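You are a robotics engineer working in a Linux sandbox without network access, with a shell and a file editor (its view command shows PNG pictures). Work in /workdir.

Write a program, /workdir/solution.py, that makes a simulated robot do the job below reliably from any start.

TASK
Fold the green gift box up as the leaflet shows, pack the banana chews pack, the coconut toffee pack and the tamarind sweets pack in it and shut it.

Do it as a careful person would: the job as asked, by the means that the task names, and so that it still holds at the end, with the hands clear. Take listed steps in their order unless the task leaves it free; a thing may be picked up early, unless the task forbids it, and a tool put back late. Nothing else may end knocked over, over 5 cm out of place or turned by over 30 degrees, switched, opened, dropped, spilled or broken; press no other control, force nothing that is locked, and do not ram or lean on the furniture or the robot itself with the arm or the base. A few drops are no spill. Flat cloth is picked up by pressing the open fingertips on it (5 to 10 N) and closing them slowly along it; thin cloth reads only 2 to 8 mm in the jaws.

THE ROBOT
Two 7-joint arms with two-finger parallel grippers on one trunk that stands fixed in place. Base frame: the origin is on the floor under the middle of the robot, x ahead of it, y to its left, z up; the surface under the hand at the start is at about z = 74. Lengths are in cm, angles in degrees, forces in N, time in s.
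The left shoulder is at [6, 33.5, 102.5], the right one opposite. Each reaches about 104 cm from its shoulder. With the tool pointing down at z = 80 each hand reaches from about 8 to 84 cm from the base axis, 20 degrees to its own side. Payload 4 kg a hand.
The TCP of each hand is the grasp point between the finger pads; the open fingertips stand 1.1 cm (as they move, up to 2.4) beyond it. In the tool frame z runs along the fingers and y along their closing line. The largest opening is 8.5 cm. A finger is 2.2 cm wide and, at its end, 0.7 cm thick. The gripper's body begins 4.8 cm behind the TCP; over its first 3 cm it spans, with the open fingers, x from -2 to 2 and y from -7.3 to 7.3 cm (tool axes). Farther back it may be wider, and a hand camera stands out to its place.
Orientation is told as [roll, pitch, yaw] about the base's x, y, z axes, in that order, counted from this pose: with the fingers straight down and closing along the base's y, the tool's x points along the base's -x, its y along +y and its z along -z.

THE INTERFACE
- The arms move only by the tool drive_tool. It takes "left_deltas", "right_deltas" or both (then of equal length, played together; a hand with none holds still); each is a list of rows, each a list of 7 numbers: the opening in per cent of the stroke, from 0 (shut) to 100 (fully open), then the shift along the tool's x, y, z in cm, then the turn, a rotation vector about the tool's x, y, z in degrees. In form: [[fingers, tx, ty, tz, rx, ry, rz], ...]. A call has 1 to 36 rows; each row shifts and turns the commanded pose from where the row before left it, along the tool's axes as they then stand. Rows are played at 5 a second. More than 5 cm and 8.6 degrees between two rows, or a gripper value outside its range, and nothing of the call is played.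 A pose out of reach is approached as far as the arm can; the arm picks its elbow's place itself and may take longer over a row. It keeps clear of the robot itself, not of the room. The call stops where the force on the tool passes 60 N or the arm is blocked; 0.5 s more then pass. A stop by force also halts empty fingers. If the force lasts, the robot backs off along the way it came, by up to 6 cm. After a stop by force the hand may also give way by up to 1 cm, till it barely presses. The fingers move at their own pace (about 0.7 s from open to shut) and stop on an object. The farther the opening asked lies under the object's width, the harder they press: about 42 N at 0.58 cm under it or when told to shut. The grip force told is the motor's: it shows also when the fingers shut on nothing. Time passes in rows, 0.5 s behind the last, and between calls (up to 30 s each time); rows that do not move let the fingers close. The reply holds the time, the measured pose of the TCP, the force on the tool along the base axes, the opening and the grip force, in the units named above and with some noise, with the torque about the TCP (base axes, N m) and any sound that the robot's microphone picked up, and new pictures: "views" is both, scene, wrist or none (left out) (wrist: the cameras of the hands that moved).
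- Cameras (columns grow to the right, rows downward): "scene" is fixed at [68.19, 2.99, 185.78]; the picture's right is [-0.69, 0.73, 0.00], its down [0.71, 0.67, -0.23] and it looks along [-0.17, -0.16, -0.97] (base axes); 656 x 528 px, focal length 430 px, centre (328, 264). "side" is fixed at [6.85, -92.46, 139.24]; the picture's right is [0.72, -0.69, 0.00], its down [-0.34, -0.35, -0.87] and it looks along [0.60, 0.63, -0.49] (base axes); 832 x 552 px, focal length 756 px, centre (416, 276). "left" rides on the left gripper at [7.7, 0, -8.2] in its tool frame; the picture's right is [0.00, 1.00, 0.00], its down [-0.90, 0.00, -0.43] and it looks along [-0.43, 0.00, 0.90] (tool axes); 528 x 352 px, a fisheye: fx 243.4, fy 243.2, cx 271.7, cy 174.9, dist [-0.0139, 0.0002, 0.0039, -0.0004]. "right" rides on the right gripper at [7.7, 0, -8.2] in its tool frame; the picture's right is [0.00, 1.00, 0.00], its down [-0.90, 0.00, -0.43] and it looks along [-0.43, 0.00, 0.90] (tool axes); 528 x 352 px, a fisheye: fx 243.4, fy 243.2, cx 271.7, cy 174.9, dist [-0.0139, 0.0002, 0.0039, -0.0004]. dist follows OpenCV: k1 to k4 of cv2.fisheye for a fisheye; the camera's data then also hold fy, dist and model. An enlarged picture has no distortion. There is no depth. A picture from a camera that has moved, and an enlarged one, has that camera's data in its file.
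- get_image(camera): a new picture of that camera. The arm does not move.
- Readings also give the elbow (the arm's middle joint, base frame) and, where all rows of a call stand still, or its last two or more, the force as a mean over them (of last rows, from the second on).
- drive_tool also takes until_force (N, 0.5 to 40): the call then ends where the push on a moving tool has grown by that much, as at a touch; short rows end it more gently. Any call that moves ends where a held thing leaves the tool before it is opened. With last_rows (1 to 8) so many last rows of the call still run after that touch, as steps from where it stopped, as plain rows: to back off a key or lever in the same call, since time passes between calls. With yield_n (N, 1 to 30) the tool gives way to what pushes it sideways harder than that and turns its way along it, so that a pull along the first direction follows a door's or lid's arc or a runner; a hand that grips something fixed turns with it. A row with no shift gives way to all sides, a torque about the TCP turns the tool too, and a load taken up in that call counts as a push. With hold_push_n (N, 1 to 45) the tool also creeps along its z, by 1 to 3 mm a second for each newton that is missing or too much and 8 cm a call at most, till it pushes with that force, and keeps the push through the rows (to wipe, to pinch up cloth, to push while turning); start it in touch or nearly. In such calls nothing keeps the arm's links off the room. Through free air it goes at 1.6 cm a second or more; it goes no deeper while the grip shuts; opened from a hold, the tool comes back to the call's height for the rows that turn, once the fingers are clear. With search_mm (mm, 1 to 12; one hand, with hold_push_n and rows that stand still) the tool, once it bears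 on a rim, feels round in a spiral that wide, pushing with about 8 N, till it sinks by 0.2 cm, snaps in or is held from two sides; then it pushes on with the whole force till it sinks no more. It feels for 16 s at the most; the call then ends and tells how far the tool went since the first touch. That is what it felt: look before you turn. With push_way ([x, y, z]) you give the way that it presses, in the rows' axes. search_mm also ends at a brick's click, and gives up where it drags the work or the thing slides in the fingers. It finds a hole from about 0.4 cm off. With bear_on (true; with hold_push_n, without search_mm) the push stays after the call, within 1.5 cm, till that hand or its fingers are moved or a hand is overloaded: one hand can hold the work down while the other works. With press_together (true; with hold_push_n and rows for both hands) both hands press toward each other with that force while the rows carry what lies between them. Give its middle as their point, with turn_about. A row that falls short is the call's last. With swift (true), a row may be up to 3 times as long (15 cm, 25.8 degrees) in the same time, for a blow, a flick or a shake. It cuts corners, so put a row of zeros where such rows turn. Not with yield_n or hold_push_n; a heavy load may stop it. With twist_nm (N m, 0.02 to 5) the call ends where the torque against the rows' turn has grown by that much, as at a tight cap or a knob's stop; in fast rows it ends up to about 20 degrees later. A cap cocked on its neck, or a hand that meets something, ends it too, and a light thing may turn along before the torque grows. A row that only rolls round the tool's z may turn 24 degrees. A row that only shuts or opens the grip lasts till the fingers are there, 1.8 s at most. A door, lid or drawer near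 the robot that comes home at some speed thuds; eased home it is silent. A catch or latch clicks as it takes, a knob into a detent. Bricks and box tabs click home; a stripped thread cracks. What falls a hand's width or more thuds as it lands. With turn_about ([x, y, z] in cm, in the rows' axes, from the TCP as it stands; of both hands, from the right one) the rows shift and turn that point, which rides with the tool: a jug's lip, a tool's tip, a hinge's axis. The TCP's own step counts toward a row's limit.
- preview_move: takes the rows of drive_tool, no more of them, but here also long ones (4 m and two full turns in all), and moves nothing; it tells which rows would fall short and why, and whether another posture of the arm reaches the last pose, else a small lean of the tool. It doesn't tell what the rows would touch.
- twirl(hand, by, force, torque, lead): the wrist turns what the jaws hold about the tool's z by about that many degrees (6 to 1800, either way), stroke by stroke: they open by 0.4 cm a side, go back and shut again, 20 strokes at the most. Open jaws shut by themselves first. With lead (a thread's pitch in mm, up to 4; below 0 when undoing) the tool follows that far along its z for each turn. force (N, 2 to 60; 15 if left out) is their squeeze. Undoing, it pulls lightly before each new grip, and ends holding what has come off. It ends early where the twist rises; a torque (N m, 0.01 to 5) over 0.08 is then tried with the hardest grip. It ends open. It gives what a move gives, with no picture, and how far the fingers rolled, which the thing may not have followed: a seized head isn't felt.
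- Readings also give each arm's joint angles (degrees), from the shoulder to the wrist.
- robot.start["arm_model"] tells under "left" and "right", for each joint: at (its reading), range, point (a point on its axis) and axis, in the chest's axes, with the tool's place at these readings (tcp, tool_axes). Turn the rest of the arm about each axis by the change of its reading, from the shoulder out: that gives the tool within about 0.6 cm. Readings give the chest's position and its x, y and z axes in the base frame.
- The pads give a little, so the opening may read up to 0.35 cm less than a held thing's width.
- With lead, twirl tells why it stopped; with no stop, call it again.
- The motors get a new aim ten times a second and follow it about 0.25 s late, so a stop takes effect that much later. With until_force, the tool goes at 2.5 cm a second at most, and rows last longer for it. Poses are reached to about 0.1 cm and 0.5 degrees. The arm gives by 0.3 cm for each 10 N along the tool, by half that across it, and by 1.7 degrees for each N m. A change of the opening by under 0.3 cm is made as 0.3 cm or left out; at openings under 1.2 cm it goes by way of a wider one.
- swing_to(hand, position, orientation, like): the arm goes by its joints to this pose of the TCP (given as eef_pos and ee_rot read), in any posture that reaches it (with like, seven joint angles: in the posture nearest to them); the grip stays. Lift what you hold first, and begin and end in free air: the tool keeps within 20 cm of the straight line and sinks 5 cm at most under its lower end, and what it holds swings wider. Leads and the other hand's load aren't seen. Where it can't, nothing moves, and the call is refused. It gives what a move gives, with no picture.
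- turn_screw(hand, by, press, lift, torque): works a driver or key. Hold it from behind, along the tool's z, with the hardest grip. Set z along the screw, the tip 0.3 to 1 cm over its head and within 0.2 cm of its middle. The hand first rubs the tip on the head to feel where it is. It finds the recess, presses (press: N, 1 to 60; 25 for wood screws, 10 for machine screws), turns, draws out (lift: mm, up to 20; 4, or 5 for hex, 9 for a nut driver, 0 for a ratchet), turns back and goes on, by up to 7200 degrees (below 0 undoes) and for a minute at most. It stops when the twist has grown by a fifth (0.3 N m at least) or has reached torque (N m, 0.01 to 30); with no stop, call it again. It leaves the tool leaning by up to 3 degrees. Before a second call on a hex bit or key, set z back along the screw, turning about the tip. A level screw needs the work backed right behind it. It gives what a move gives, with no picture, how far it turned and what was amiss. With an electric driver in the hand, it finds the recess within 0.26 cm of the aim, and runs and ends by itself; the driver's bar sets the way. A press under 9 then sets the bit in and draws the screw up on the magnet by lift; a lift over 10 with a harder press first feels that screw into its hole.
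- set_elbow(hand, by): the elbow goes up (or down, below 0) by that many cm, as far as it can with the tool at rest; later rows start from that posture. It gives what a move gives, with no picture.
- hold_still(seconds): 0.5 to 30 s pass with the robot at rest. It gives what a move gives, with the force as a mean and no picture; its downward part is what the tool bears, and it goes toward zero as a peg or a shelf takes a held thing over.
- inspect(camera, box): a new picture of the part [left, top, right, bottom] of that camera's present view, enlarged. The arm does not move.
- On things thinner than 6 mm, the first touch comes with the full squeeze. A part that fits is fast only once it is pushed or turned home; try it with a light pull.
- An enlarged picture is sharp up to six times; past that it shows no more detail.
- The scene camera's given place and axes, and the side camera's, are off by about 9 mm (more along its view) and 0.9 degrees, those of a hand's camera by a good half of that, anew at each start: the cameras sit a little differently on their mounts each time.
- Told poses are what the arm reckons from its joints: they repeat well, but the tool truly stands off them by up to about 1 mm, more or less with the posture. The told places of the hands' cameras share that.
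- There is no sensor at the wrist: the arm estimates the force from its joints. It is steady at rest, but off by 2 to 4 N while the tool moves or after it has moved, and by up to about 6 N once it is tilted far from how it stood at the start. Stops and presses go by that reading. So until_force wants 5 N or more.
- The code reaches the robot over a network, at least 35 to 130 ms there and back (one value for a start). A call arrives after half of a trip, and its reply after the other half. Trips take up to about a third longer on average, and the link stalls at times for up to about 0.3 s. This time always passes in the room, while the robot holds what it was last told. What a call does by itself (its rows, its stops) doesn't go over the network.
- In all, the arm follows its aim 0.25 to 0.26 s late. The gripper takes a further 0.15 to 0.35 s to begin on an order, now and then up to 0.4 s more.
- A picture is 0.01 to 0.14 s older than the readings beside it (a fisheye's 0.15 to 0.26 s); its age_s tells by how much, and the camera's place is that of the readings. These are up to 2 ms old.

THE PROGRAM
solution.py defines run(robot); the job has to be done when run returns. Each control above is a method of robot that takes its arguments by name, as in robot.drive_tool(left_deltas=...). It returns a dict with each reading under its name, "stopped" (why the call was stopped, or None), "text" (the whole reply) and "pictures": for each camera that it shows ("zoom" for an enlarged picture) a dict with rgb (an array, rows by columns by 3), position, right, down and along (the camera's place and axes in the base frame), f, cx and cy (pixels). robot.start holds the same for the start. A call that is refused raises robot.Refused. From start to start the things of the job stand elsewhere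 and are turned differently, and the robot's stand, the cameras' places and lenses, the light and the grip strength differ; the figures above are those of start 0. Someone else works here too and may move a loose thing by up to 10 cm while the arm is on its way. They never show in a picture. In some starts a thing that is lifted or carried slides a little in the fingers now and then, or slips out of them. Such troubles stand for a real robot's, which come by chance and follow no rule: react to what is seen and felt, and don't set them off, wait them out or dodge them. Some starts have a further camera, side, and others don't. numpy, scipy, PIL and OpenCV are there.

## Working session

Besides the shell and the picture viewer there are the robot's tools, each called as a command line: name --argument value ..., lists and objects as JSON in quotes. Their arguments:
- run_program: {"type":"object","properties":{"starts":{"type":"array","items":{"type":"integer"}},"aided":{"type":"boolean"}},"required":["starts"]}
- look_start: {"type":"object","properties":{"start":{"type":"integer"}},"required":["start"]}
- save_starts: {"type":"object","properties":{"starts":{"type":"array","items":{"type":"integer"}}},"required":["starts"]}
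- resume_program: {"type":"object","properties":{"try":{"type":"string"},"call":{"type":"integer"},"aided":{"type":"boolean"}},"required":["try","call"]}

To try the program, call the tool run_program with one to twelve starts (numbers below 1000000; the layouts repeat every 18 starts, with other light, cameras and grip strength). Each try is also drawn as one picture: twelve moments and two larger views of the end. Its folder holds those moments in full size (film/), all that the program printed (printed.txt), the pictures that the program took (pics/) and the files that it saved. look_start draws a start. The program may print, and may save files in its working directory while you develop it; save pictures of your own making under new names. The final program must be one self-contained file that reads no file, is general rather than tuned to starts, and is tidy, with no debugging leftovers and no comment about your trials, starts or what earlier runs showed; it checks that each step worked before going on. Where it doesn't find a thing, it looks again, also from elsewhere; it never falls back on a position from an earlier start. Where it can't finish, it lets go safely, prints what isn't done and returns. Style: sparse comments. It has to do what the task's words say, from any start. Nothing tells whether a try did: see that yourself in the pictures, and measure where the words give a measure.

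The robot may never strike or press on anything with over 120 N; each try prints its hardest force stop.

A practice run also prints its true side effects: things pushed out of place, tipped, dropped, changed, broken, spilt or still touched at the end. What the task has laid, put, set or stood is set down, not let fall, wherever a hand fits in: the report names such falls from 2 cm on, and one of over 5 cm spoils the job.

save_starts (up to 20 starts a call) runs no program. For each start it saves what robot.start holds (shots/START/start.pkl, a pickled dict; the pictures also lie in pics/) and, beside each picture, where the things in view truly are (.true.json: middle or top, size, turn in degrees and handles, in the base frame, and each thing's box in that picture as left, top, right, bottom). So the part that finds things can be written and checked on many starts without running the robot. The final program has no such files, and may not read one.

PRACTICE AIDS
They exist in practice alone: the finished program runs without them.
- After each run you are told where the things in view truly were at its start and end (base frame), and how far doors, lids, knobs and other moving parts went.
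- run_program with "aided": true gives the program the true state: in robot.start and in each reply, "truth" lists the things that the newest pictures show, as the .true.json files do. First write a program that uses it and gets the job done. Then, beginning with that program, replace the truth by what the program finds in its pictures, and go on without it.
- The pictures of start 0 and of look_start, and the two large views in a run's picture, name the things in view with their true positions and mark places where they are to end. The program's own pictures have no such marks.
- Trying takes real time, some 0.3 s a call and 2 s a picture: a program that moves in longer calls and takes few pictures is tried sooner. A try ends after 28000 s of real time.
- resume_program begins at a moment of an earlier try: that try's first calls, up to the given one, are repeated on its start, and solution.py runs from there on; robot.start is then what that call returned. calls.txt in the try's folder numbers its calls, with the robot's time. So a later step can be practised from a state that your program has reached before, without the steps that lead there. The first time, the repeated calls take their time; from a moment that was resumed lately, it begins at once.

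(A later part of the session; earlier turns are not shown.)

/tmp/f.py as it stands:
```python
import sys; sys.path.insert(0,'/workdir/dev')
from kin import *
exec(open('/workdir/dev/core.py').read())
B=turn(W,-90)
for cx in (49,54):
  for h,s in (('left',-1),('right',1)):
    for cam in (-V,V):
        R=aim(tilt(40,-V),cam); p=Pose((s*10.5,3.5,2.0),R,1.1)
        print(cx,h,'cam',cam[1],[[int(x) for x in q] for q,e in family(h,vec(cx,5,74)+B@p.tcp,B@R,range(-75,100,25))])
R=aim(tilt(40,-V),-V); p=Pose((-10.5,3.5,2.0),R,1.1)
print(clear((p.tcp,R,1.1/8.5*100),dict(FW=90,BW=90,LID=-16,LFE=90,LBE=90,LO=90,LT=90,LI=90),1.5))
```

```bash
cd /workdir; cat dev/ops.py dev/a6.py dev/lid.py dev/a8.py; cat dev/mk dev/lg2
```

```text
MOCK = False
HOME = (1, 34, -35, 80, 20, 72, 142)
CANON = (49, 5, -90)


def home(b):
    for s, h in HAND.items():
        b.swing(h, (46, -s * 20, 98), DOWN, HOME)


SIZES = {'banana': (10, 5), 'coconut': (9, 4.8), 'tamarind': (8, 4.6)}


def inward(b, s, along=U):
    """of the two senses of a direction, the one the wrist of side s can turn the camera to"""
    return along if (b.axes @ along) @ vec(-0.35, s, 0) > 0 else -along


def grab(b, s, key, low=0.7):
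    h, width = HAND[s], SIZES[key][1]
    b.set_frame(*b.pack(key)); R = aim(W, inward(b, s))
    b.go(h, Pose((0, 0, 10), R, 8.5, 4), Pose((0, 0, 3.5), R, 8.5), Pose((0, 0, low + 0.2), R, 8, 1.5), Pose((0, 0, low), R, width - 0.5), Pose((0, 0, low), R, width - 0.5))
    b.wait(0.5); b.show('grabbed', h)
    b.go(h, b.here(h, W * 3, step=1.5))


def park(b, s, key, x, y):
    h, width = HAND[s], SIZES[key][1]
    grab(b, s, key)
    b.set_frame(x, y, 0); R = aim(W, -U)
    b.go(h, Pose((0, 0, 3.7), R, width - 0.5), Pose((0, 0, 0.7), R, width - 0.5, 1), Pose((0, 0, 0.9), R, width + 2.5))
    b.go(h, b.here(h), b.here(h, W * 10))


def drag(b, x, y, yaw, gain=1.65, depth=0.5):
    """two shut fingers slide the flat blank toward the pose"""
    da = wrap(yaw - b.where()[2]); shift = b.axes.T @ (vec(x, y, 74) - b.origin)
    k = min(1, 25 / max(abs(da), 1e-3), 7 / max(np.linalg.norm(shift), 1e-3)) * gain
    da, shift = da * k, shift * k
    R = b.axes.T @ DOWN
    d = turn(W, -da / 2) @ b.axes.T @ vec(0, -1, 0)
    P = {h: vec(0, 1.5, 0) - shift * 0.2 + s * 14.5 * d for s, h in HAND.items()}
    b.move({h: [Pose(P[h] + 6 * W, R, 0, 4), Pose(P[h] + 1.3 * W, R, 0, 2), Pose(P[h] - depth * W, R, 0, 0.5)] for h in HANDS})
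    b.show('pressed')
    n = int(max(abs(da) / 4, np.linalg.norm(shift) / 1.2, 1))
    b.move({h: [Pose(shift * t + turn(W, da * t) @ P[h] - depth * W, R) for t in np.arange(1, n + 1) / n] for h in HANDS})
    b.move({h: [b.here(h, (0, 0, 1.5), step=0.7), b.here(h, (0, 0, 10))] for h in HANDS})
    b.zoom('scene', 0, 8, 0, 22); b.show(f'dragged by {f1(shift)} {da:.0f}'); b.refit()


def settle(b, x, y, yaw):
    for _ in range(12):
        p = b.where()
        if np.hypot(p[0] - x, p[1] - y) < 1.5 and abs(wrap(p[2] - yaw)) < 3: return
        drag(b, x, y, yaw)


def press(b, h, at, R, gap, depth=1.6):
    low = 1.1 * abs(R[2, 0]) * 0.7
    at = vec(*at) + W * (low + CARD)
    b.go(h, Pose(at - R[:, 2] * 10, R, gap), Pose(at + W * 0.8, R, gap), Pose(at - W * depth, R, gap, 0.5))


def unpress(b, h, depth=2.2):
    b.go(h, b.here(h, (0, 0, depth), step=0.7), b.here(h, W * depth - b.here(h).axes[:, 2] * 9))


def pry(b, s, hinge, length, cam, top=72, pre=0.7):
    F, out = HAND[s], s * U
    hinge = vec(*hinge, 0); R = aim(W, cam)
    ref = (R.T @ -out) * 0.65
    P = lambda x, w, st: Pose(hinge + out * x + W * w, R, 0, st, ref)
    b.go(F, P(length + 1, 8, 3), P(length + 1, 0.8, 2), P(length + 1, -0.2, 0.35), P(length - 0.9, -0.2, 0.35))
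    e = (b.tip(F) - hinge) @ out - 0.65
    b.show(f'in e={e - length:.2f}', F)
    A = lambda a: P((e - pre) * cosd(a) + 0.13 * sind(a), 0.15 + (e - pre) * sind(a) - 0.13 * cosd(a) - 0.2 * max(0, 1 - a / 10), 0.6)
    b.go(F, *[A(a) for a in range(0, top + 1, 4)]); b.show(f'   {top}', F)
    b.wait(1)
    b.go(F, b.here(F, out * 0.7 + W * 1.2, step=0.7), b.here(F, out * 3 + W * 4)); b.show('   off', F)


def scoop(s, hinge, length, cam, gap=7):
    """open jaws whose lower finger slides along the table under a raised flap"""
    R = aim(tilt(54, s * U), cam)
    ref = vec(0, np.sign(R[:, 1] @ -W) * (gap / 2 + 0.33), -0.33)
    P = lambda x, w, st: Pose(vec(*hinge, 0) + s * U * x + W * w, R, gap, st, ref)
    return [P(length + 2, 6, 3), P(length + 1.5, 0.65, 1.5), P(3.6, 0.65, 0.8)]


def back_wall(b, s=-1):
    F, H = HAND[s], HAND[-s]
    b.zoom('scene', s * 6, 16, 0, 12); b.refit()
    b.go(F, Pose((s * 17, 20, 10), aim(W, -s * U)))
    press(b, H, (-s * 4, 20.5, 0), aim(tilt(20, -V), -V), 8.5, 1.4); b.show('hold')
    pry(b, s, (s * 9.7, 20.5), 5.5, V)
    unpress(b, H); b.refit()
    press(b, H, (s * 3, -3.5, 0), aim(tilt(33, -V), -V), 8.5, 1.5); b.show('hold')

    def wing(th, phi, lid, gap=0, step=1.5, v=19, depth=2.0):
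        Rb = turn(U, th); Rl = Rb @ turn(U, lid)
        o = vec(0, 6.65, 0.15) + Rb @ V * 6.5 + Rl @ vec(s * 9.7, v - 13.15, 0)
        out = Rl @ (s * U * cosd(phi) + W * sind(phi))
        return Pose(o + out * depth, aim(out, Rl @ V), gap, step)
    b.go(F, *scoop(s, (s * 9.7, 19), 5.5, V)); b.show('scoop', F)
    b.go(F, wing(0, 45, 0, 1.6, 0.5)); b.show('round wing', F)
    b.go(F, wing(0, 45, 0)); b.wait(0.5)
    f = lambda t: wing(t, np.interp(t, (5, 70, 120, 160), (45, 0, 0, -20)), np.interp(t, (100, 160), (0, -50)))
    b.go(F, *[f(t) for t in range(5, 141, 5)]); b.show('140')
    b.go(F, *[f(t) for t in range(145, 161, 5)]); b.show('160', j=True)
    b.wait(25)
    b.go(F, *[wing(t, np.interp(t, (85, 160), (5, -20)), np.interp(t, (85, 160), (-15, -50))) for t in range(155, 84, -5)]); b.show('back')
    b.go(F, b.here(F, gap=5)); b.wait(0.5); b.go(F, b.here(F, (s * 7, 0, 0))); b.show('let go')
    unpress(b, H)


def front_wall(b, s=1):
    F, H = HAND[s], HAND[-s]
    b.go(H, Pose((-s * 22, 0, 16), aim(tilt(30, -s * U), s * U)), Pose((-s * 16, -9, 14), aim(W, -V)))
    b.go(F, Pose((s * 22, -9, 12), aim(W, -V)))
    b.zoom('scene', s * 6, -5, 0, 12); b.refit()
    press(b, H, (-s * 2, -8.5, 0), aim(tilt(10, -V), -V), 8.5, 1.4); b.show('hold')
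    pry(b, s, (s * 10.5, -9.5), 6.2, -V)
    unpress(b, H); b.refit()
    press(b, H, (-s * 1, 1.8, 0), aim(tilt(6, -V), -V), 8.5, 1.7); b.show('hold')

    def ear(th, phi, gap=0, step=1.5, r=3.6, beta=14):
        Rw = turn(-U, th)
        out, radial = Rw @ (s * U * cosd(phi) + W * sind(phi)), Rw @ -V
        up = out * cosd(beta) + radial * sind(beta)
        return Pose(vec(s * 10.5, -6.65, 0.15) + radial * r + out * 2.4, aim(up, radial), gap, step)
    b.go(F, *scoop(s, (s * 10.5, -10.3), 6.2, -V)); b.show('scoop', F)
    b.go(F, ear(0, 42, 1.6, 0.5)); b.show('round ear', F)
    b.go(F, ear(0, 42)); b.wait(0.5)
    f = lambda t: ear(t, np.interp(t, (0, 90, 160), (42, 0, -40)))
    b.go(F, *[f(t) for t in range(5, 151, 5)]); b.show('150')
    b.wait(20)
    b.go(F, *[f(t) for t in range(145, 84, -5)]); b.show('back')
    b.go(F, b.here(F, gap=4)); b.wait(0.5); b.go(F, b.here(F, -7 * b.here(F).axes[:, 2])); b.show('let go')
    unpress(b, H)


def ear_in(b, s, t, top=155):
    """sweeps the ear on side s of the front (t=-1) or back (t=1) wall round its hinge"""
    F = HAND[s]
    hinge = vec(s * 10.5, t * 6.75, 1.1)

    def pose(a, r=4.8, clear=0.0, w=0.0, step=1.2):
        along, outer = s * U * cosd(a) - t * V * sind(a), s * U * sind(a) + t * V * cosd(a)
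        up = unit(tilt(42, s * U) - V * (np.interp(a, (70, 140), (0, 0.35)) if t > 0 else 0))
        R = aim(up, -V)
        half = np.abs(R[:, :2].T @ outer) @ (1.1, 0.65)
        return Pose(hinge + along * r + outer * (0.15 + half + clear) + W * w, R, 0, step)
    a0 = -22
    b.go(F, pose(a0, 7.5, 1, 8, 3), pose(a0, 7.5, 1, 0, 2), pose(a0, 5.3, 1))
    b.go(F, *[pose(a, np.interp(a, (30, 90), (5.3, 4.8))) for a in range(a0, top + 1, 8)], pose(top)); b.show(f'ear {s} {t}', F)
    b.wait(4)
    b.go(F, *[pose(a, step=2) for a in range(top, 59, -15)], pose(60, 6, 1.5, 1, 2), pose(60, 9, 2, 9, 3)); b.show('   off', F)


def ears(b, s):
    F, H = HAND[s], HAND[-s]
    b.zoom('scene', s * 5, 0, 0, 12); b.refit()
    b.go(F, Pose((s * 24, -3, 12), aim(tilt(42, s * U), -V)))
    press(b, H, (-s * 3, -0.5, 0), aim(tilt(6, -V), -V), 7, 1.4); b.show('hold')
    ear_in(b, s, -1)
    ear_in(b, s, 1)
    unpress(b, H)


def draw_up(b, s):
    """open fingers press on both ears' top edges and close, which draws the front and back wall upright"""
    h = HAND[s]; R = aim(W, -s * U)
    P = lambda w, gap, step=0.25: Pose((s * 10.5, 0, w), R, gap, step)
    b.go(h, Pose((s * 9, 0, 13), R, 8.5), P(7.8, 8.5, 2), P(6.6, 8.5, 0.5), P(6.2, 7), P(5.8, 5.5), P(5.6, 4.4), P(5.6, 4.4)); b.show('drawn', h)


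def side(b, s, first=True):
    F, H = HAND[s], HAND[-s]
    b.zoom('scene', s * 8, 0, 0, 13); b.refit()
    b.move({F: [Pose((s * 26, 0, 12), aim(W, -V))], H: [Pose((-s * 8, 0, 14), aim(tilt(10, -s * U), s * U - V), 3)]})
    press(b, H, (-s * 3.7, 0.3, 0), aim(tilt(20, -s * U), s * U), 2, 1.5); b.show('hold', H)
    pry(b, s, (s * 18, 0), 6.3, -V)

    def jaws(x, w, gap, lean, step=1.0, finger=1, v=0):
        """(x, w): the tip of the inner (1) or outer (-1) finger's pad"""
        across = vec(s * cosd(lean), 0, -sind(lean))
        return Pose(vec(s * x, v, w) + across * finger * gap / 2, aim(tilt(lean, s * U), -V), gap, step)
    low = lambda x, w, gap, step=1.0: jaws(x, w, gap, 54, step, -1)
    flat = lambda x, w, step=1.0, lean=42: Pose((s * x, 0, w), aim(tilt(lean, s * U), -s * U), 0, step)
    b.go(F, low(26.5, 6, 7, 3), low(25.5, 0.7, 7, 2), low(19.2, 0.7, 7), low(17.8, 3, 7.5), low(15.8, 4.3, 8.5), low(14, 4.8, 8.5)); b.show('raised', F); b.wait(1)
    b.go(F, low(17, 5, 8.5, 2), low(24, 8, 8.5, 2), flat(24, 7, 2), flat(21, 3.3, 2, 52)); b.show('again', F)
    b.go(F, flat(18, 3.5, 1, 52), flat(16, 5.2, 1, 50), flat(13.8, 6.6, 1, 46), flat(11.3, 7.3)); b.show('up', F); b.wait(3)
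    b.go(F, flat(12.5, 7.6, 0.6), flat(18.5, 8, 2), jaws(18.5, 10, 5, 50, 2)); b.show('behind', F)
    unpress(b, H)
    if first: draw_up(b, -s)
    else:
        P = lambda w, step: Pose((-s * 10.5, 0, w), aim(W, s * U), 4.4, step)
        b.go(H, Pose((-s * 9, 0, 13), aim(W, s * U), 4.4), P(8, 2), P(5.8, 0.4))
    b.zoom('scene', 0, 0, 0, 18); b.show('drawn', H); b.refit()
    def roll(x, w, gap, lean, step=1.0, back=14):
        R = aim(tilt(lean, s * U), V) @ turn(V, back)
        return Pose((s * x, 2.2, w), R, gap, step, ref=(-1.1, np.sign(R[0, 1]) * -s * gap / 2, 0))
    if MOCK: b.x['an'] = dict(FW=90, BW=90, LID=-18, LFE=90, RFE=90, LBE=90, RBE=90)
    b.go(F, Pose((s * 23, 0, 9), aim(tilt(50, s * U), W), 3), roll(18.5, 10, 5, 50, 2)); b.show('flipped', F, j=True)
    b.go(F, roll(14, 11, 6.5, 50, 1.5), roll(9.8, 10.8, 6.5, 50), roll(7.2, 9.3, 6.4, 48)); b.show('over', F, j=True)
    b.go(F, roll(6.3, 7.4, 5.9, 36), roll(6.5, 5.8, 5.1, 26), roll(7.1, 4.3, 4.15, 16), roll(8.2, 3.2, 2.9, 7, back=18), roll(9, 2.6, 2.2, 0, back=22)); b.show('down', F, j=True)
    if MOCK: b.x['an'].update({'LR'[s > 0] + k: a for k, a in zip('OTI', (90, 60, 120))})
    b.go(F, roll(9, 2.4, 2.2, 0, back=38)); b.show('leant', F, j=True)
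    clamp = lambda w, gap, step, back=38: roll(10.53 - gap / 2, w, gap, 0, step, back)
    b.go(F, clamp(2.4, 1.5, 0.3), clamp(2.4, 0.2, 0.3)); b.wait(1); b.show('clamp', F)
    b.go(H, b.here(H, W * 2, step=0.7), b.here(H, W * 7)); b.show('H off', F)
    tell = lambda t: b.show(f"{t} {b.state[F + '_grip_force']} {b.angle('LR'[s > 0] + 'T')} {b.angle('LR'[s > 0] + 'I')}", F)
    b.go(F, clamp(2.4, 1.2, 0.3)); tell('eased')
    for low in (-0.5, -0.9, -0.9):
        b.go(F, clamp(1.1, 1.2, 0.3)); tell('touch')
        b.go(F, clamp(1.1, 0.6, 0.3)); tell('squeezed')
        b.go(F, clamp(low, 0.6, 0.25), soft=True); tell('pressed'); heard = 'click' in b.state['text']
        b.go(F, clamp(low, 1.3, 0.25), soft=True); tell('relaxed'); heard |= 'click' in b.state['text']
        b.wait(1); tell('held'); heard |= 'click' in b.state['text']
        if heard: break
    b.go(F, clamp(2.4, 1.3, 0.6), clamp(2.4, 4, 0.6)); b.wait(0.5)
    b.go(F, clamp(5, 4, 1.5, 20), clamp(11, 4, 2, 10), Pose((s * 20, 0, 14), aim(W, -s * U)), Pose((s * 20, 0, 14), aim(W, -V))); b.show('off', F, j=True)
    b.zoom('scene', 0, 0, 5, 18); b.show('end', F)
    if MOCK: del b.x['an']

def build(b):
    b.refit(); home(b)
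    if MOCK: b.set_frame(*CANON)
    else:
        b.zoom('scene', 0, 8, 0, 45)
        park(b, -1, 'banana', 42, 46); park(b, -1, 'coconut', 56, 46); park(b, 1, 'tamarind', 42, -38)
        home(b); b.refit(); b.zoom('scene', 0, 8, 0, 22); b.refit()
        settle(b, *CANON)
    back_wall(b); b.show('back')
    front_wall(b)
    ears(b, 1); ears(b, -1); b.zoom('scene', 0, 0, 0, 20); b.show('ears')
    side(b, -1); side(b, 1, False)


def run(robot):
    build(Dev(robot))


HINGE = vec(0, 6.65, 6.65)


def lid_axes(rise):
    """along the lid from its hinge, and its inward normal"""
    return -V * cosd(rise) + W * sind(rise), -V * sind(rise) - W * cosd(rise)


def straddle(first, second, up, cam, step=1.2):
    """jaws whose fingertips' inner edges stand at the two points"""
    across = unit(second - first)
    up = unit(up - across * (up @ across))
    side = np.cross(across, up)
    return Pose((first + second) / 2, aim(up, side * np.sign(side @ cam)), np.linalg.norm(second - first), step)


def setan(b, **k):
    if MOCK: b.x['an'] = {**dict(FW=90, BW=90, LID=-20, LFE=90, RFE=90, LBE=90, RBE=90, LO=90, LT=90, LI=90, RO=90, RT=90, RI=90), **b.x.get('an', {}), **k}


def crease_wings(b):
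    def pose(s, fold, gap, lift=0, step=1.5, rise=100, back=0):
        r, n = lid_axes(rise)
        out = s * U * cosd(fold) + n * sind(fold)
        return Pose(HINGE + s * 9.7 * U + r * (8.3 + lift) + out * 3.3 - n * back, aim(r + out * 0.25, -out), gap, step)
    both = lambda f: b.move({h: f(s) for s, h in HAND.items()})
    setan(b)
    both(lambda s: [Pose((s * 17, 5, 23), aim(W, -s * U), 8), pose(s, 0, 8, 6, 3, back=1.7), pose(s, 0, 8, back=1.7)]); b.show('at wings', j=True)
    both(lambda s: [pose(s, 0, 4, back=0.8), pose(s, 0, 2)] + [pose(s, 0, 0)] * 4); setan(b, LID=-10); b.show('gripped')
    both(lambda s: [pose(s, a, 0) for a in range(8, 81, 8)])
    for first in HAND:
        both(lambda s: [pose(s, a if s == first else 85, 0) for a in range(88, 121, 8)]); setan(b, LW=120 if first < 0 else 85, RW=120 if first > 0 else 85); b.show('folded', j=True)
        b.wait(3)
        both(lambda s: [pose(s, a if s == first else 85, 0) for a in range(112, 85, -8)])
    both(lambda s: [pose(s, a, 0, rise=105) for a in range(80, 63, -8)]); setan(b, LW=64, RW=64, LID=-15); b.show('eased')
    both(lambda s: [pose(s, 64, 3, rise=105)] * 4 + [pose(s, 64, 3, 5, rise=105)]); b.show('off')
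    both(lambda s: [Pose((s * 20, 3, 23), aim(W, -s * U), 3)])


def crease_tuck(b, s=-1):
    F, H = HAND[s], HAND[-s]
    R = aim(tilt(24, -V), -V)
    b.go(H, Pose((-s * 16, -4, 16), R, 4), Pose((-s * 10.5, -3, 9), R, 4), Pose((-s * 10.5, -1.5, 4.3), R, 4, 1.5), *[Pose((-s * 10.5, -1.5, 4.3), R, 0)] * 3); b.show('holds', H)

    def pose(rise, fold, gap, lift=0, step=1.5, back=0):
        r, n = lid_axes(rise)
        out = r * cosd(fold) + n * sind(fold)
        up = out * cosd(25) + s * U * sind(25)
        return Pose(HINGE + r * 12.95 + out * 2.8 + s * U * 2 + up * lift - n * back, aim(up, -s * U), gap, step)
    b.go(F, Pose((s * 14, 8, 29), aim(W, -s * U), 8.5), pose(96, 0, 8.5, 6, 3, 2.8), pose(96, 0, 8.5, back=2.8), pose(96, 0, 4, back=1), *[pose(96, 0, 0)] * 4); setan(b, LID=-6); b.show('tuck', F, j=True)
    at = lambda a: pose(np.interp(a, (20, 136), (96, 148)), a, 0)
    b.go(F, *[at(a) for a in range(8, 73, 8)]); setan(b, TK=72, LID=-29); b.show('half', F, j=True)
    b.go(F, *[at(a) for a in range(80, 137, 8)]); setan(b, TK=136, LID=-58); b.show('folded', F, j=True)
    b.wait(4)
    b.go(F, *[at(a) for a in range(128, 79, -8)], pose(118, 76, 0)); setan(b, TK=76, LID=-28); b.show('eased', F, j=True)
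    b.go(F, *[pose(118, 76, 3)] * 4, pose(118, 76, 3, 4.5, 2)); b.show('off', F, j=True)
    Q = aim(W, -s * U)
    b.go(F, Pose((s * 2, 9, 26), Q, 0), Pose((0, 15, 24), Q, 0), Pose((0, 16.5, 16), Q, 0)); b.show('behind', F, j=True)
    b.go(F, Pose((0, 4.8, 16.5), Q, 0, 1.2)); setan(b, LID=14); b.show('pushed', F); b.wait(2)
    b.go(F, Pose((0, 11, 17, ), Q, 0, 1.2), Pose((0, 12, 23), Q, 0)); setan(b, LID=-8); b.show('left', F)
    b.go(H, *[b.here(H, gap=4)] * 3, b.here(H, W * 6, 4), Pose((-s * 20, -4, 16), R, 4))


def pinch_wings(b, rise=108):
    r, n = lid_axes(rise)

    def pose(s, x, front, back, step=1.0):
        at = HINGE + s * (9.7 + x) * U + r * 7.3
        return straddle(at - n * (0.15 + back), at + n * front, s * U + r * 0.65, r, step)
    both = lambda f: b.move({h: f(s) for s, h in HAND.items()})
    both(lambda s: [Pose((s * 22, 3, 24), aim(tilt(20, s * U), -s * U), 4), pose(s, 8, 3.2, 1.5, 3), pose(s, 4, 3.2, 1.5)]); b.show('beside', j=True)
    both(lambda s: [pose(s, 0.3, 3.3, 1.2), pose(s, -2.2, 3.0, 0.3)]); setan(b, LW=135, RW=135); b.show('wings in')
    both(lambda s: [pose(s, -2.9, 2.2, 0), pose(s, -3.0, 1.55, 0), pose(s, -3.0, 1.55, 0)]); setan(b, LW=165, RW=165); b.show('pinched')
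    b.wait(6)
    both(lambda s: [pose(s, -2.8, 2.5, 0), pose(s, -2, 3.3, 0), pose(s, 0, 3.3, 0), pose(s, 3, 3.3, 1, 1.5), pose(s, 9, 3.3, 1, 3)]); setan(b, LW=92, RW=92); b.show('off')
    both(lambda s: [Pose((s * 22, 3, 24), aim(tilt(20, s * U), -s * U), 4)])


def shut(b, s=-1):
    F, H = HAND[s], HAND[-s]
    setan(b, LID=-8, LW=92, RW=92, TK=76)

    def pose(rise, fold, back, down, clear=0.0, step=1.0):
        r, n = lid_axes(rise)
        crease, along = HINGE + r * 12.95, r * cosd(fold) + n * sind(fold)
        outer = r * sind(fold) - n * cosd(fold)
        return straddle(crease - r * back - n * (0.15 + clear), crease + along * down + outer * (0.15 + clear), W + s * U * 0.25, -s * U, step)
    R = aim(W, -s * U)
    b.go(F, Pose((0, 10, 24.5), R, 5), Pose((0, 7.6, 24), R, 5)); b.show('over', F, j=True)
    path = lambda a: pose(a, np.interp(a, (35, 70, 105), (113, 108, 116)), np.interp(a, (40, 80, 105), (5, 2.3, 1.3)), np.interp(a, (25, 60), (3, 3.6)))
    b.go(F, Pose((0, 7.3, 21.5), R, 5, 1), Pose((0, 7, 19), R, 5, 1)); setan(b, TK=105); b.show('astride', F)
    b.go(F, path(95)); setan(b, TK=115); b.show('astride', F, j=True)
    for hi, lo in ((90, 80), (75, 65), (60, 50)):
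        b.go(F, *[path(a) for a in range(hi, lo - 1, -5)]); setan(b, LID=90 - lo, TK=105); b.show(f'lid {lo}', F)
    R = aim(tilt(55, -s * U + V * 0.35), V)
    b.go(H, Pose((-s * 18, 12, 14), R, 0), Pose((-s * 2, 11, 6), R, 0), Pose((0, 7.9, 5.3), R, 0, 1)); b.show('backstop', H, j=True)
    for hi, lo in ((45, 35), (30, 27), (24, 17)):
        b.go(F, *[path(a) for a in (hi, (hi + lo) / 2, lo)]); setan(b, LID=90 - lo, TK=113); b.show(f'lid {lo}', F, j=lo < 20)
    def P(rise):
        r, n = lid_axes(rise); at = HINGE + r * 8.2 - n * 0.15
        return straddle(at, at - V * 6.8 + W * 0.3, W, -s * U, 0.4)
    b.go(F, P(17), P(12)); setan(b, LID=78, TK=95); b.show('low', F)
    b.go(F, P(6)); b.show('low', F)
    b.go(F, P(0)); b.show('shut', F)
    b.go(F, P(-3)); b.show('shut', F)
    b.wait(15); b.show('held', F)
    b.move({F: [b.here(F, W * 3, step=0.5), b.here(F, vec(s * 18, 0, 10))], H: [b.here(H, V * 3), b.here(H, vec(-s * 18, 3, 10))]})
    b.zoom('scene', 0, 0, 5, 15); b.show('free'); b.wait(20); b.zoom('side', 0, 0, 5, 12); b.show('later')


def stow(b, s, key, u):
    h, width, frame = HAND[s], SIZES[key][1], b.where()
    R = aim(W, -V); low = 0.7 if u else 1.15
    b.go(h, Pose((s * 22, -3, 14), R, 8.5))
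    if not MOCK: grab(b, s, key, low)
    b.go(h, b.here(h, W * 8)); b.set_frame(*frame)
    at = np.clip(u, -3.5, 3.5); g = width - 0.5
    b.go(h, Pose((s * 18, 0, 11), R, g), Pose((at, 0.4, 11), R, g), Pose((at, 0.4, 3), R, g, 2), Pose((at, 0.4, low + 0.3), R, g, 0.5)); b.show('down', h)
    b.go(h, *[Pose((at, 0.4, low + 0.3), R, width + 0.6)] * 3, Pose((at, 0.4, 3.5), R, width + 0.6))
    if u:
        t = np.sign(u); edge = at - t * (width / 2 + 1.6)
        b.go(h, Pose((edge, 0.4, 4), R, 0), Pose((edge, 0.4, 4), R, 0), Pose((edge, 0.4, 1.1), R, 0, 1.5), Pose((u - t * (width / 2 + 1.1), 0.4, 1.1), R, 0, 0.7), Pose((edge, 0.4, 1.5), R, 0))
    b.go(h, b.here(h, W * 11), Pose((s * 22, -3, 14), R, 4))
    b.zoom('scene', 0, 0, 3, 14); b.show('stowed', h)
    if not MOCK: x, y, a = b.pack(key); log('   ', key, f1(b.axes.T @ (vec(x, y, 74) - b.origin)), a)
    b.refit()

def run(robot):
    b = Dev(robot); build(b)
    b.refit(); log('LID'); setan(b)
    stow(b, -1, 'banana', -6.1); stow(b, -1, 'coconut', 6.2); stow(b, 1, 'tamarind', 0)
    crease_wings(b); pinch_wings(b); b.zoom('scene', 0, 5, 8, 18); b.show('pinched'); b.refit()
    crease_tuck(b); b.zoom('scene', 0, 5, 8, 18); b.show('creased'); b.refit()
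    shut(b)
RESUME = ('038_start16', 171)
#!/bin/bash
cd /workdir; cat dev/core.py dev/dbg.py "${@/#/dev/}" > solution.py; python3 -m py_compile solution.py
#!/bin/bash
/workdir/dev/lg | sed -E 's/ (FW|BW|[LR][FB]E|[LR]O)(8[89]|9[012])//g; s/ [LR][TI][0-9]+//g' | cut -c1-220
```

```bash
cd /workdir; cat dev/mock.py dev/kin.py dev/viz.py dev/mont.py dev/lg; ls runs | tail -8; cat tmp/f.py
```

```text
# python3 dev/mock.py [x y yaw]: dry run of solution.py; prints hand-hand / table clearance and IK trouble per show()
import sys,os; sys.path.insert(0,'/workdir/dev'); os.chdir('/workdir/tmp')
from kin import *
D=np.diag([-1.,1,-1]); H=('left','right')
class Mock:
    class Refused(Exception): pass
    def __init__(s):
        s.arm={h:Arm(h) for h in H}; s.q={h:np.array([1,34,-35,80,20,72,142.]) for h in H}; s.g={h:0 for h in H}; s.t=0
        s.p={h:s.arm[h].fk(s.q[h])[:2] for h in H}; s.start=s.read(); s.reset()
    def reset(s): s.hh=(8,'',''); s.tb=(9,''); s.ik={h:0 for h in H}; s.lim={h:(0,0,0) for h in H}
    def read(s):
        o={'stopped':None,'text':'','time':s.t,'pictures':{}}
        for h in H:
            o[h+'_eef_pos']=s.p[h][0]; o[h+'_ee_rot']=Rot.from_matrix(s.p[h][1]@D).as_euler('xyz',degrees=True); o[h+'_gripper_width']=s.g[h]*.085
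            o[h+'_contact_force']=[0,0,0]; o[h+'_joint angles']=s.q[h]; o[h+'_grip_force']=0; o[h+'_torque']=0
        return o
    def drive_tool(s,**k):
        n=len(k.get('left_deltas') or k['right_deltas']); s.t+=n*.2+.5
        for i in range(n):
            for h in H:
                if h+'_deltas' not in k: continue
                r=k[h+'_deltas'][i]; p,R=s.p[h]; assert np.linalg.norm(r[1:4])<=5 and np.linalg.norm(r[4:])<=8.6
                s.p[h]=(p+R@r[1:4],R@Rot.from_rotvec(r[4:],degrees=True).as_matrix()); s.g[h]=r[0]
                s.q[h],e,er=s.arm[h].ik(s.q[h],*s.p[h]); s.ik[h]=max(s.ik[h],e+er/3)
                z=abs(s.q[h]-s.arm[h].rng.mean(1))/np.diff(s.arm[h].rng)[:,0]*2; j=z.argmax(); s.lim[h]=max(s.lim[h],(z[j],j+1,s.q[h][j]))
                P,L=world(*s.p[h],s.g[h]); m=~np.isin(L,('pad','follower')); j=P[m,2].argmin(); s.tb=min(s.tb,(P[m,2][j]-74,h[0]+L[m][j]))
            s.hh=min(s.hh,hh((*s.p['left'],s.g['left']),(*s.p['right'],s.g['right'])))
        return s.read()
    def swing_to(s,hand,position,orientation,like):
        R=Rot.from_euler('xyz',orientation,degrees=True).as_matrix()@D; s.p[hand]=(np.array(position),R); s.q[hand]=s.arm[hand].ik(np.array(like,float),*s.p[hand],200)[0]; return s.read()
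    def hold_still(s,seconds): s.t+=seconds; return s.read()
    def __getattr__(s,n):
        if n in('inspect','get_image','set_elbow'): return lambda **k:s.read()
        raise AttributeError(n)
    def report(s,b,tag):
        t=f'{s.t:4.0f}s {tag}:'
        if s.hh[0]<3: t+=f' hands {s.hh[0]:.1f} {s.hh[1]}/{s.hh[2]}'
        if s.tb[0]<1.2: t+=f' table {s.tb[0]:.1f} {s.tb[1]}'
        for h in H:
            if s.ik[h]>0.3: t+=f' {h} IK {s.ik[h]:.1f}'
            if s.lim[h][0]>0.9: t+=f' {h} j{s.lim[h][1]}={s.lim[h][2]:.0f}'
            if 'an' in b.x: c=clear((b.axes.T@(s.p[h][0]-b.origin),b.axes.T@s.p[h][1],s.g[h]),b.x['an']); t+=f' | {h[0]}{c}' if c else ''
        print(t); s.reset()
ns={}; exec(open('/workdir/solution.py').read(),ns); ns['RESUME']=None; ns['MOCK']=True; ns['run'](Mock())
# offline arm kinematics, hand model and a mock robot (dev only)
import numpy as np, pickle
from scipy.spatial.transform import Rotation as Rot
from scipy.spatial import cKDTree
S=pickle.load(open('/workdir/shots/16/start.pkl','rb'))
CH=np.array(S['chest position'])
class Arm:
    def __init__(s,h):
        m=S['arm_model'][h]; s.h=h; s.at=np.array(m['at']); s.rng=np.array(m['range']); s.pt=np.array(m['point'])+CH; s.ax=np.array(m['axis'])
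        s.tcp=np.array(m['tcp'])+CH; s.R=np.array(m['tool_axes']).T
    def fk(s,q):
        R=np.eye(3); t=np.zeros(3); P=[];A=[]
        for i in range(7):
            P.append(R@s.pt[i]+t); A.append(R@s.ax[i])
            Q=Rot.from_rotvec(s.ax[i]*np.radians(q[i]-s.at[i])).as_matrix()
            t=t+R@(s.pt[i]-Q@s.pt[i]); R=R@Q
        return R@s.tcp+t,R@s.R,np.array(P),np.array(A)
    def ik(s,q,p,R,it=25):
        q=q.copy()
        for k in range(it):
            x,Q,P,A=s.fk(q); e=np.r_[(p-x),30*Rot.from_matrix(R@Q.T).as_rotvec()]
            if k>2 and np.linalg.norm(e)<0.01: break
            J=np.vstack([np.cross(A,x-P).T,30*A.T])
            mid=s.rng.mean(1); half=(s.rng[:,1]-s.rng[:,0])/2; z=(q-mid)/half
            w=1/(1+60*np.maximum(0,abs(z)-0.85)**2*100)
            Jw=J*w; dq=w*(J.T@np.linalg.solve(Jw@J.T+np.eye(6)*1.0,e))
            if k<2:
                N=np.eye(7)-np.linalg.pinv(J)@J; dq+=N@(-0.06*z**7+0.0005*np.r_[np.cross(A[:3],P[3]-P[:3])[:,2],0,0,0,0])
            q=np.clip(q+np.degrees(dq*min(1,0.3/(abs(dq).max()+1e-9))),s.rng[:,0],s.rng[:,1])
        x,Q,P,A=s.fk(q)
        return q,np.linalg.norm(p-x),np.degrees(Rot.from_matrix(R@Q.T).magnitude())
def tipz(gap): return 1.1-4.4+np.sqrt(5.75**2-(gap/2-0.57)**2)
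def boxpts(x0,x1,y0,y1,z0,z1,st=0.6):
    g=[np.linspace(a,b,max(2,int(abs(b-a)/st)+1)) for a,b in((x0,x1),(y0,y1),(z0,z1))]
    P=np.stack(np.meshgrid(*g,indexing='ij'),-1); m=np.ones(P.shape[:3],bool); m[1:-1,1:-1,1:-1]=False
    return P[m]
def link(a,b,r,hx):
    a=np.array(a);b=np.array(b); n=int(np.linalg.norm(b-a)/0.5)+2; out=[]
    for t in np.linspace(0,1,n):
        c=a+(b-a)*t
        for an in np.arange(0,360,45):
            for x in np.linspace(-hx,hx,5): out.append([x,c[0]+r*np.cos(np.radians(an)),c[1]+r*np.sin(np.radians(an))])
    return np.array(out)
def cyl(r,z0,z1):
    return np.array([[r*np.cos(a),r*np.sin(a),z] for z in np.arange(z0,z1,0.8) for a in np.linspace(0,6.283,30,endpoint=False)])
_H={}
def hand(g):
    k=int(round(g/5))
    if k in _H: return _H[k]
    gap=k*5*0.085; h=gap/2; t=tipz(gap); al=np.arcsin((h-0.57)/5.75); q=np.radians(40.06)-al
    cj=(3.06+3.15*np.cos(q)+0.41*np.sin(q),5.49+3.15*np.sin(q)-0.41*np.cos(q)-13.84); fj=(h+2.55,t-5.1)
    f={'pad':boxpts(-1.1,1.1,h,h+0.65,t-3.75,t-0.05,0.35),
       'follower':np.vstack([link((h+0.95,t-1.6),(h+1.0,t-3.6),0.35,0.75),link((h+1.0,t-3.9),fj,0.5,1.35)]),
       'link':np.vstack([link(fj,cj,0.6,1.1),link(cj,(3.06,-8.35),0.7,1.35),link((h+0.75,t-4.45),(1.32,-7.75),0.6,1.95)])}
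    f={n:np.vstack([P,P*[1,-1,1]]) for n,P in f.items()}
    f['palm']=boxpts(-3,3,-3.7,3.7,-10.2,-6.5); f['cyl']=np.vstack([cyl(3.75,-24,-10.2),cyl(4.7,-35,-24)])
    f['block']=boxpts(-5.7,-3,-1.5,1.5,-11.8,-8.2); f['cam']=boxpts(5,9.5,-2,2,-11.6,-8.0); f['vision']=boxpts(3.7,8,-4.5,4.5,-16,-14)
    P=np.vstack(list(f.values())); L=np.concatenate([[n]*len(v) for n,v in f.items()]); _H[k]=(P,L); return _H[k]
def world(p,R,g): P,L=hand(g); return p+P@R.T,L
def hh(a,b):
    A,La=world(*a); B,Lb=world(*b); d,i=cKDTree(A).query(B,distance_upper_bound=8); k=d.argmin()
    return (d[k],La[i[k]],Lb[k]) if d[k]<8 else (8,'','')
def panels(an):
    """name -> (origin, e1, e2, outline) in the box frame; an: dict of short names"""
    def r(ax,a): return Rot.from_rotvec(np.array(ax,float)*np.radians(a)).as_matrix()
    g=lambda k:an.get(k,0); out={}
    def add(n,par,piv,ax,poly):
        R,t=out[par][:2] if par else (np.eye(3),np.array([0,0,0.15])); Q=r(ax,g(n)); piv=np.array([*piv,0.])
        out[n]=(R@Q,t+R@(piv-Q@piv),np.array(poly,float))
    add('base',None,(0,0),(1,0,0),[(-10.83,-6.65),(10.83,-6.65),(10.83,6.65),(-10.83,6.65)])
    add('FW','base',(0,-6.65),(-1,0,0),[(-10.5,-6.65),(10.5,-6.65),(10.5,-13.15),(-10.5,-13.15)])
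    add('BW','base',(0,6.65),(1,0,0),[(-10.5,6.65),(10.5,6.65),(10.5,13.15),(-10.5,13.15)])
    add('LID','BW',(0,13.15),(1,0,0),[(-9.7,13.15),(9.7,13.15),(9.7,26.1),(-9.7,26.1)])
    add('TK','LID',(0,26.1),(1,0,0),[(-9.2,26.1),(9.2,26.1),(9.2,30.5),(7.7,32),(-7.7,32),(-9.2,30.5)])
    for s,c in((1,'R'),(-1,'L')):
        m=lambda P:[(s*u,v) for u,v in P]; ax=(0,-s,0)
        for t,e,w in((-1,'FE','FW'),(1,'BE','BW')): add(c+e,w,(s*10.5,0),ax,m([(10.5,t*6.85),(16.7,t*6.85),(16.7,t*11.55),(14.2,t*12.85),(10.5,t*12.85)]))
        add(c+'O','base',(s*10.83,0),ax,m([(10.83,-6.8),(17.34,-6.8),(17.34,6.8),(10.83,6.8)]))
        add(c+'T',c+'O',(s*17.34,0),ax,m([(17.34,-6.8),(18,-6.8),(18,6.8),(17.34,6.8)]))
        add(c+'I',c+'T',(s*18,0),ax,m([(18,-6.35),(24.5,-6.05),(24.5,6.05),(18,6.35)]))
        add(c+'W','LID',(s*9.7,0),ax,m([(9.7,13.3),(12,14.2),(14,16.6),(15.2,18.8),(15.2,23.2),(9.7,25.4)]))
    return out
def panelpts(an,st=0.3):
    import cv2; out={}
    for n,(R,t,poly) in panels(an).items():
        a,b=poly.min(0),poly.max(0); U=np.stack(np.meshgrid(np.arange(a[0],b[0],st),np.arange(a[1],b[1],st)),-1).reshape(-1,2)
        e=np.roll(poly,-1,0)-poly; c=e[:,0]*(U[:,None,1]-poly[:,1])-e[:,1]*(U[:,None,0]-poly[:,0]); U=U[(c>=-1e-6).all(1)|(c<=1e-6).all(1)]
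        out[n]=np.c_[U,np.zeros(len(U))]@R.T+t
    return out
def clear(pose,an,lim=1.0,skip=('pad',)):
    """pose in the box frame; nearest non-pad hand part to each panel"""
    P,L=world(*pose); m=~np.isin(L,skip); P,L=P[m],L[m]; T=cKDTree(P); s=''
    for n,Q in panelpts(an).items():
        d,i=T.query(Q,distance_upper_bound=lim+.15); k=d.argmin()
        if d[k]<lim+.15: s+=f' {n}~{L[i[k]]}:{d[k]-.15:.1f}'
    k=P[:,2].argmin()
    if P[k,2]<lim: s+=f' table~{L[k]}:{P[k,2]:.1f}'
    return s
def family(h,p,R,j1s=range(-90,121,15)):
    """postures for a TCP pose, one for each reading of joint 1 that has a solution"""
    a=Arm(h); keep=a.rng.copy(); rng=np.random.default_rng(0); out=[]
    for j1 in j1s:
        seen=[]
        for seed in ([j1,35,-35,80,20,70,140],[j1,50,0,70,0,60,0],[j1,50,40,90,0,60,-100],[j1,70,-60,90,0,40,100],[j1,50,30,110,70,20,60]):
            a.rng=keep.copy(); a.rng[0]=(j1-.01,j1+.01)
            q,e,er=a.ik(np.array(seed,float),p,R,60)
            if e<0.1 and er<0.5 and q[1]>0 and not any(abs(q-s).max()<8 for s in seen): seen.append(q); out.append((q,a.fk(q)[2][3]))
    return out
import numpy as np, cv2, json, glob
def load(png):
    c=json.load(open(png[:-4]+'.json')); c={k:(np.array(v) if isinstance(v,list) else v) for k,v in c.items()}
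    c['rgb']=cv2.imread(png)[:,:,::-1]; return c
def project(c,P):
    d=np.asarray(P,float)-c['position']; x=d@c['right']; y=d@c['down']; z=d@c['along']
    if c.get('model')=='fisheye':
        r=np.hypot(x,y)+1e-9; t=np.arctan2(r,z); k=c['dist']; td=t*(1+k[0]*t**2+k[1]*t**4+k[2]*t**6+k[3]*t**8)
        return np.stack([c['cx']+c['f']*td*x/r,c['cy']+c['fy']*td*y/r],-1)
    return np.stack([c['cx']+c['f']*x/z,c['cy']+c['f']*y/z],-1)
def ortho(c,ctr,yaw,ur,vr,s,z=74.3):
    u=np.arange(ur[0],ur[1],1/s); v=np.arange(vr[1],vr[0],-1/s); U,V=np.meshgrid(u,v)
    a=np.radians(yaw); P=np.stack([ctr[0]+U*np.cos(a)-V*np.sin(a),ctr[1]+U*np.sin(a)+V*np.cos(a),0*U+z],-1)
    q=project(c,P).astype(np.float32)-0.5
    im=cv2.remap(np.ascontiguousarray(c['rgb']),q[...,0],q[...,1],cv2.INTER_LINEAR)
    h,w=c['rgb'].shape[:2]; m=(q[...,0]>1)&(q[...,0]<w-2)&(q[...,1]>1)&(q[...,1]<h-2)
    return im,m
import sys,glob,cv2,numpy as np,os
run=sorted(glob.glob('/workdir/runs/*'))[-1] if sys.argv[1]=='last' else glob.glob(f'/workdir/runs/{sys.argv[1]}*')[0]
fs=sorted(f for f in glob.glob(run+'/pics/*.png') if not os.path.basename(f).startswith('000'))
if len(sys.argv)>2 and sys.argv[2]!='all': fs=[f for f in fs if any(os.path.basename(f).startswith(k.zfill(3)) for k in sys.argv[2].split(','))]
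w=int(sys.argv[3]) if len(sys.argv)>3 else 500; h=int(w*0.76)
ims=[]
for f in fs:
    i=cv2.imread(f); s=min(w/i.shape[1],h/i.shape[0]); i=cv2.resize(i,None,fx=s,fy=s,interpolation=cv2.INTER_AREA)
    o=np.zeros((h,w,3),np.uint8); o[:i.shape[0],:i.shape[1]]=i[:h,:w]; o=(255*(o/255.)**0.75).astype(np.uint8); cv2.putText(o,os.path.basename(f)[:-4],(4,14),0,0.5,(0,255,255)); ims.append(o)
nc=min(len(ims),max(1,1600//w))
while len(ims)%nc: ims.append(np.zeros_like(ims[0]))
cv2.imwrite('/workdir/tmp/m.png',np.vstack([np.hstack(ims[i:i+nc]) for i in range(0,len(ims),nc)]))
print(run,len(fs))
#!/bin/bash
cat $(ls -d /workdir/runs/*|tail -1)/log.txt
036_start16
037_start16
038_start16
039_start16
040_start16
041_start16
042_start16
043_start16
import sys,os; sys.path.insert(0,'/workdir/dev'); os.chdir('/workdir/tmp')
from kin import *
ns={}; exec(open('/workdir/solution.py').read(),ns); globals().update({k:v for k,v in ns.items() if k in('Pose','aim','turn','vec','tilt','lid_axes','HINGE','sind','cosd','straddle','U','V','W','unit')})
def fam(h,pose,x=52,y=8,tag=''):
    A=turn(W,-90); F=family(h,vec(x,y,74)+A@pose.tcp,A@pose.axes,range(-75,76,25))
    print(tag,h,x,'|'.join(' '.join(f'{a:.0f}' for a in q) for q,e in F))
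```

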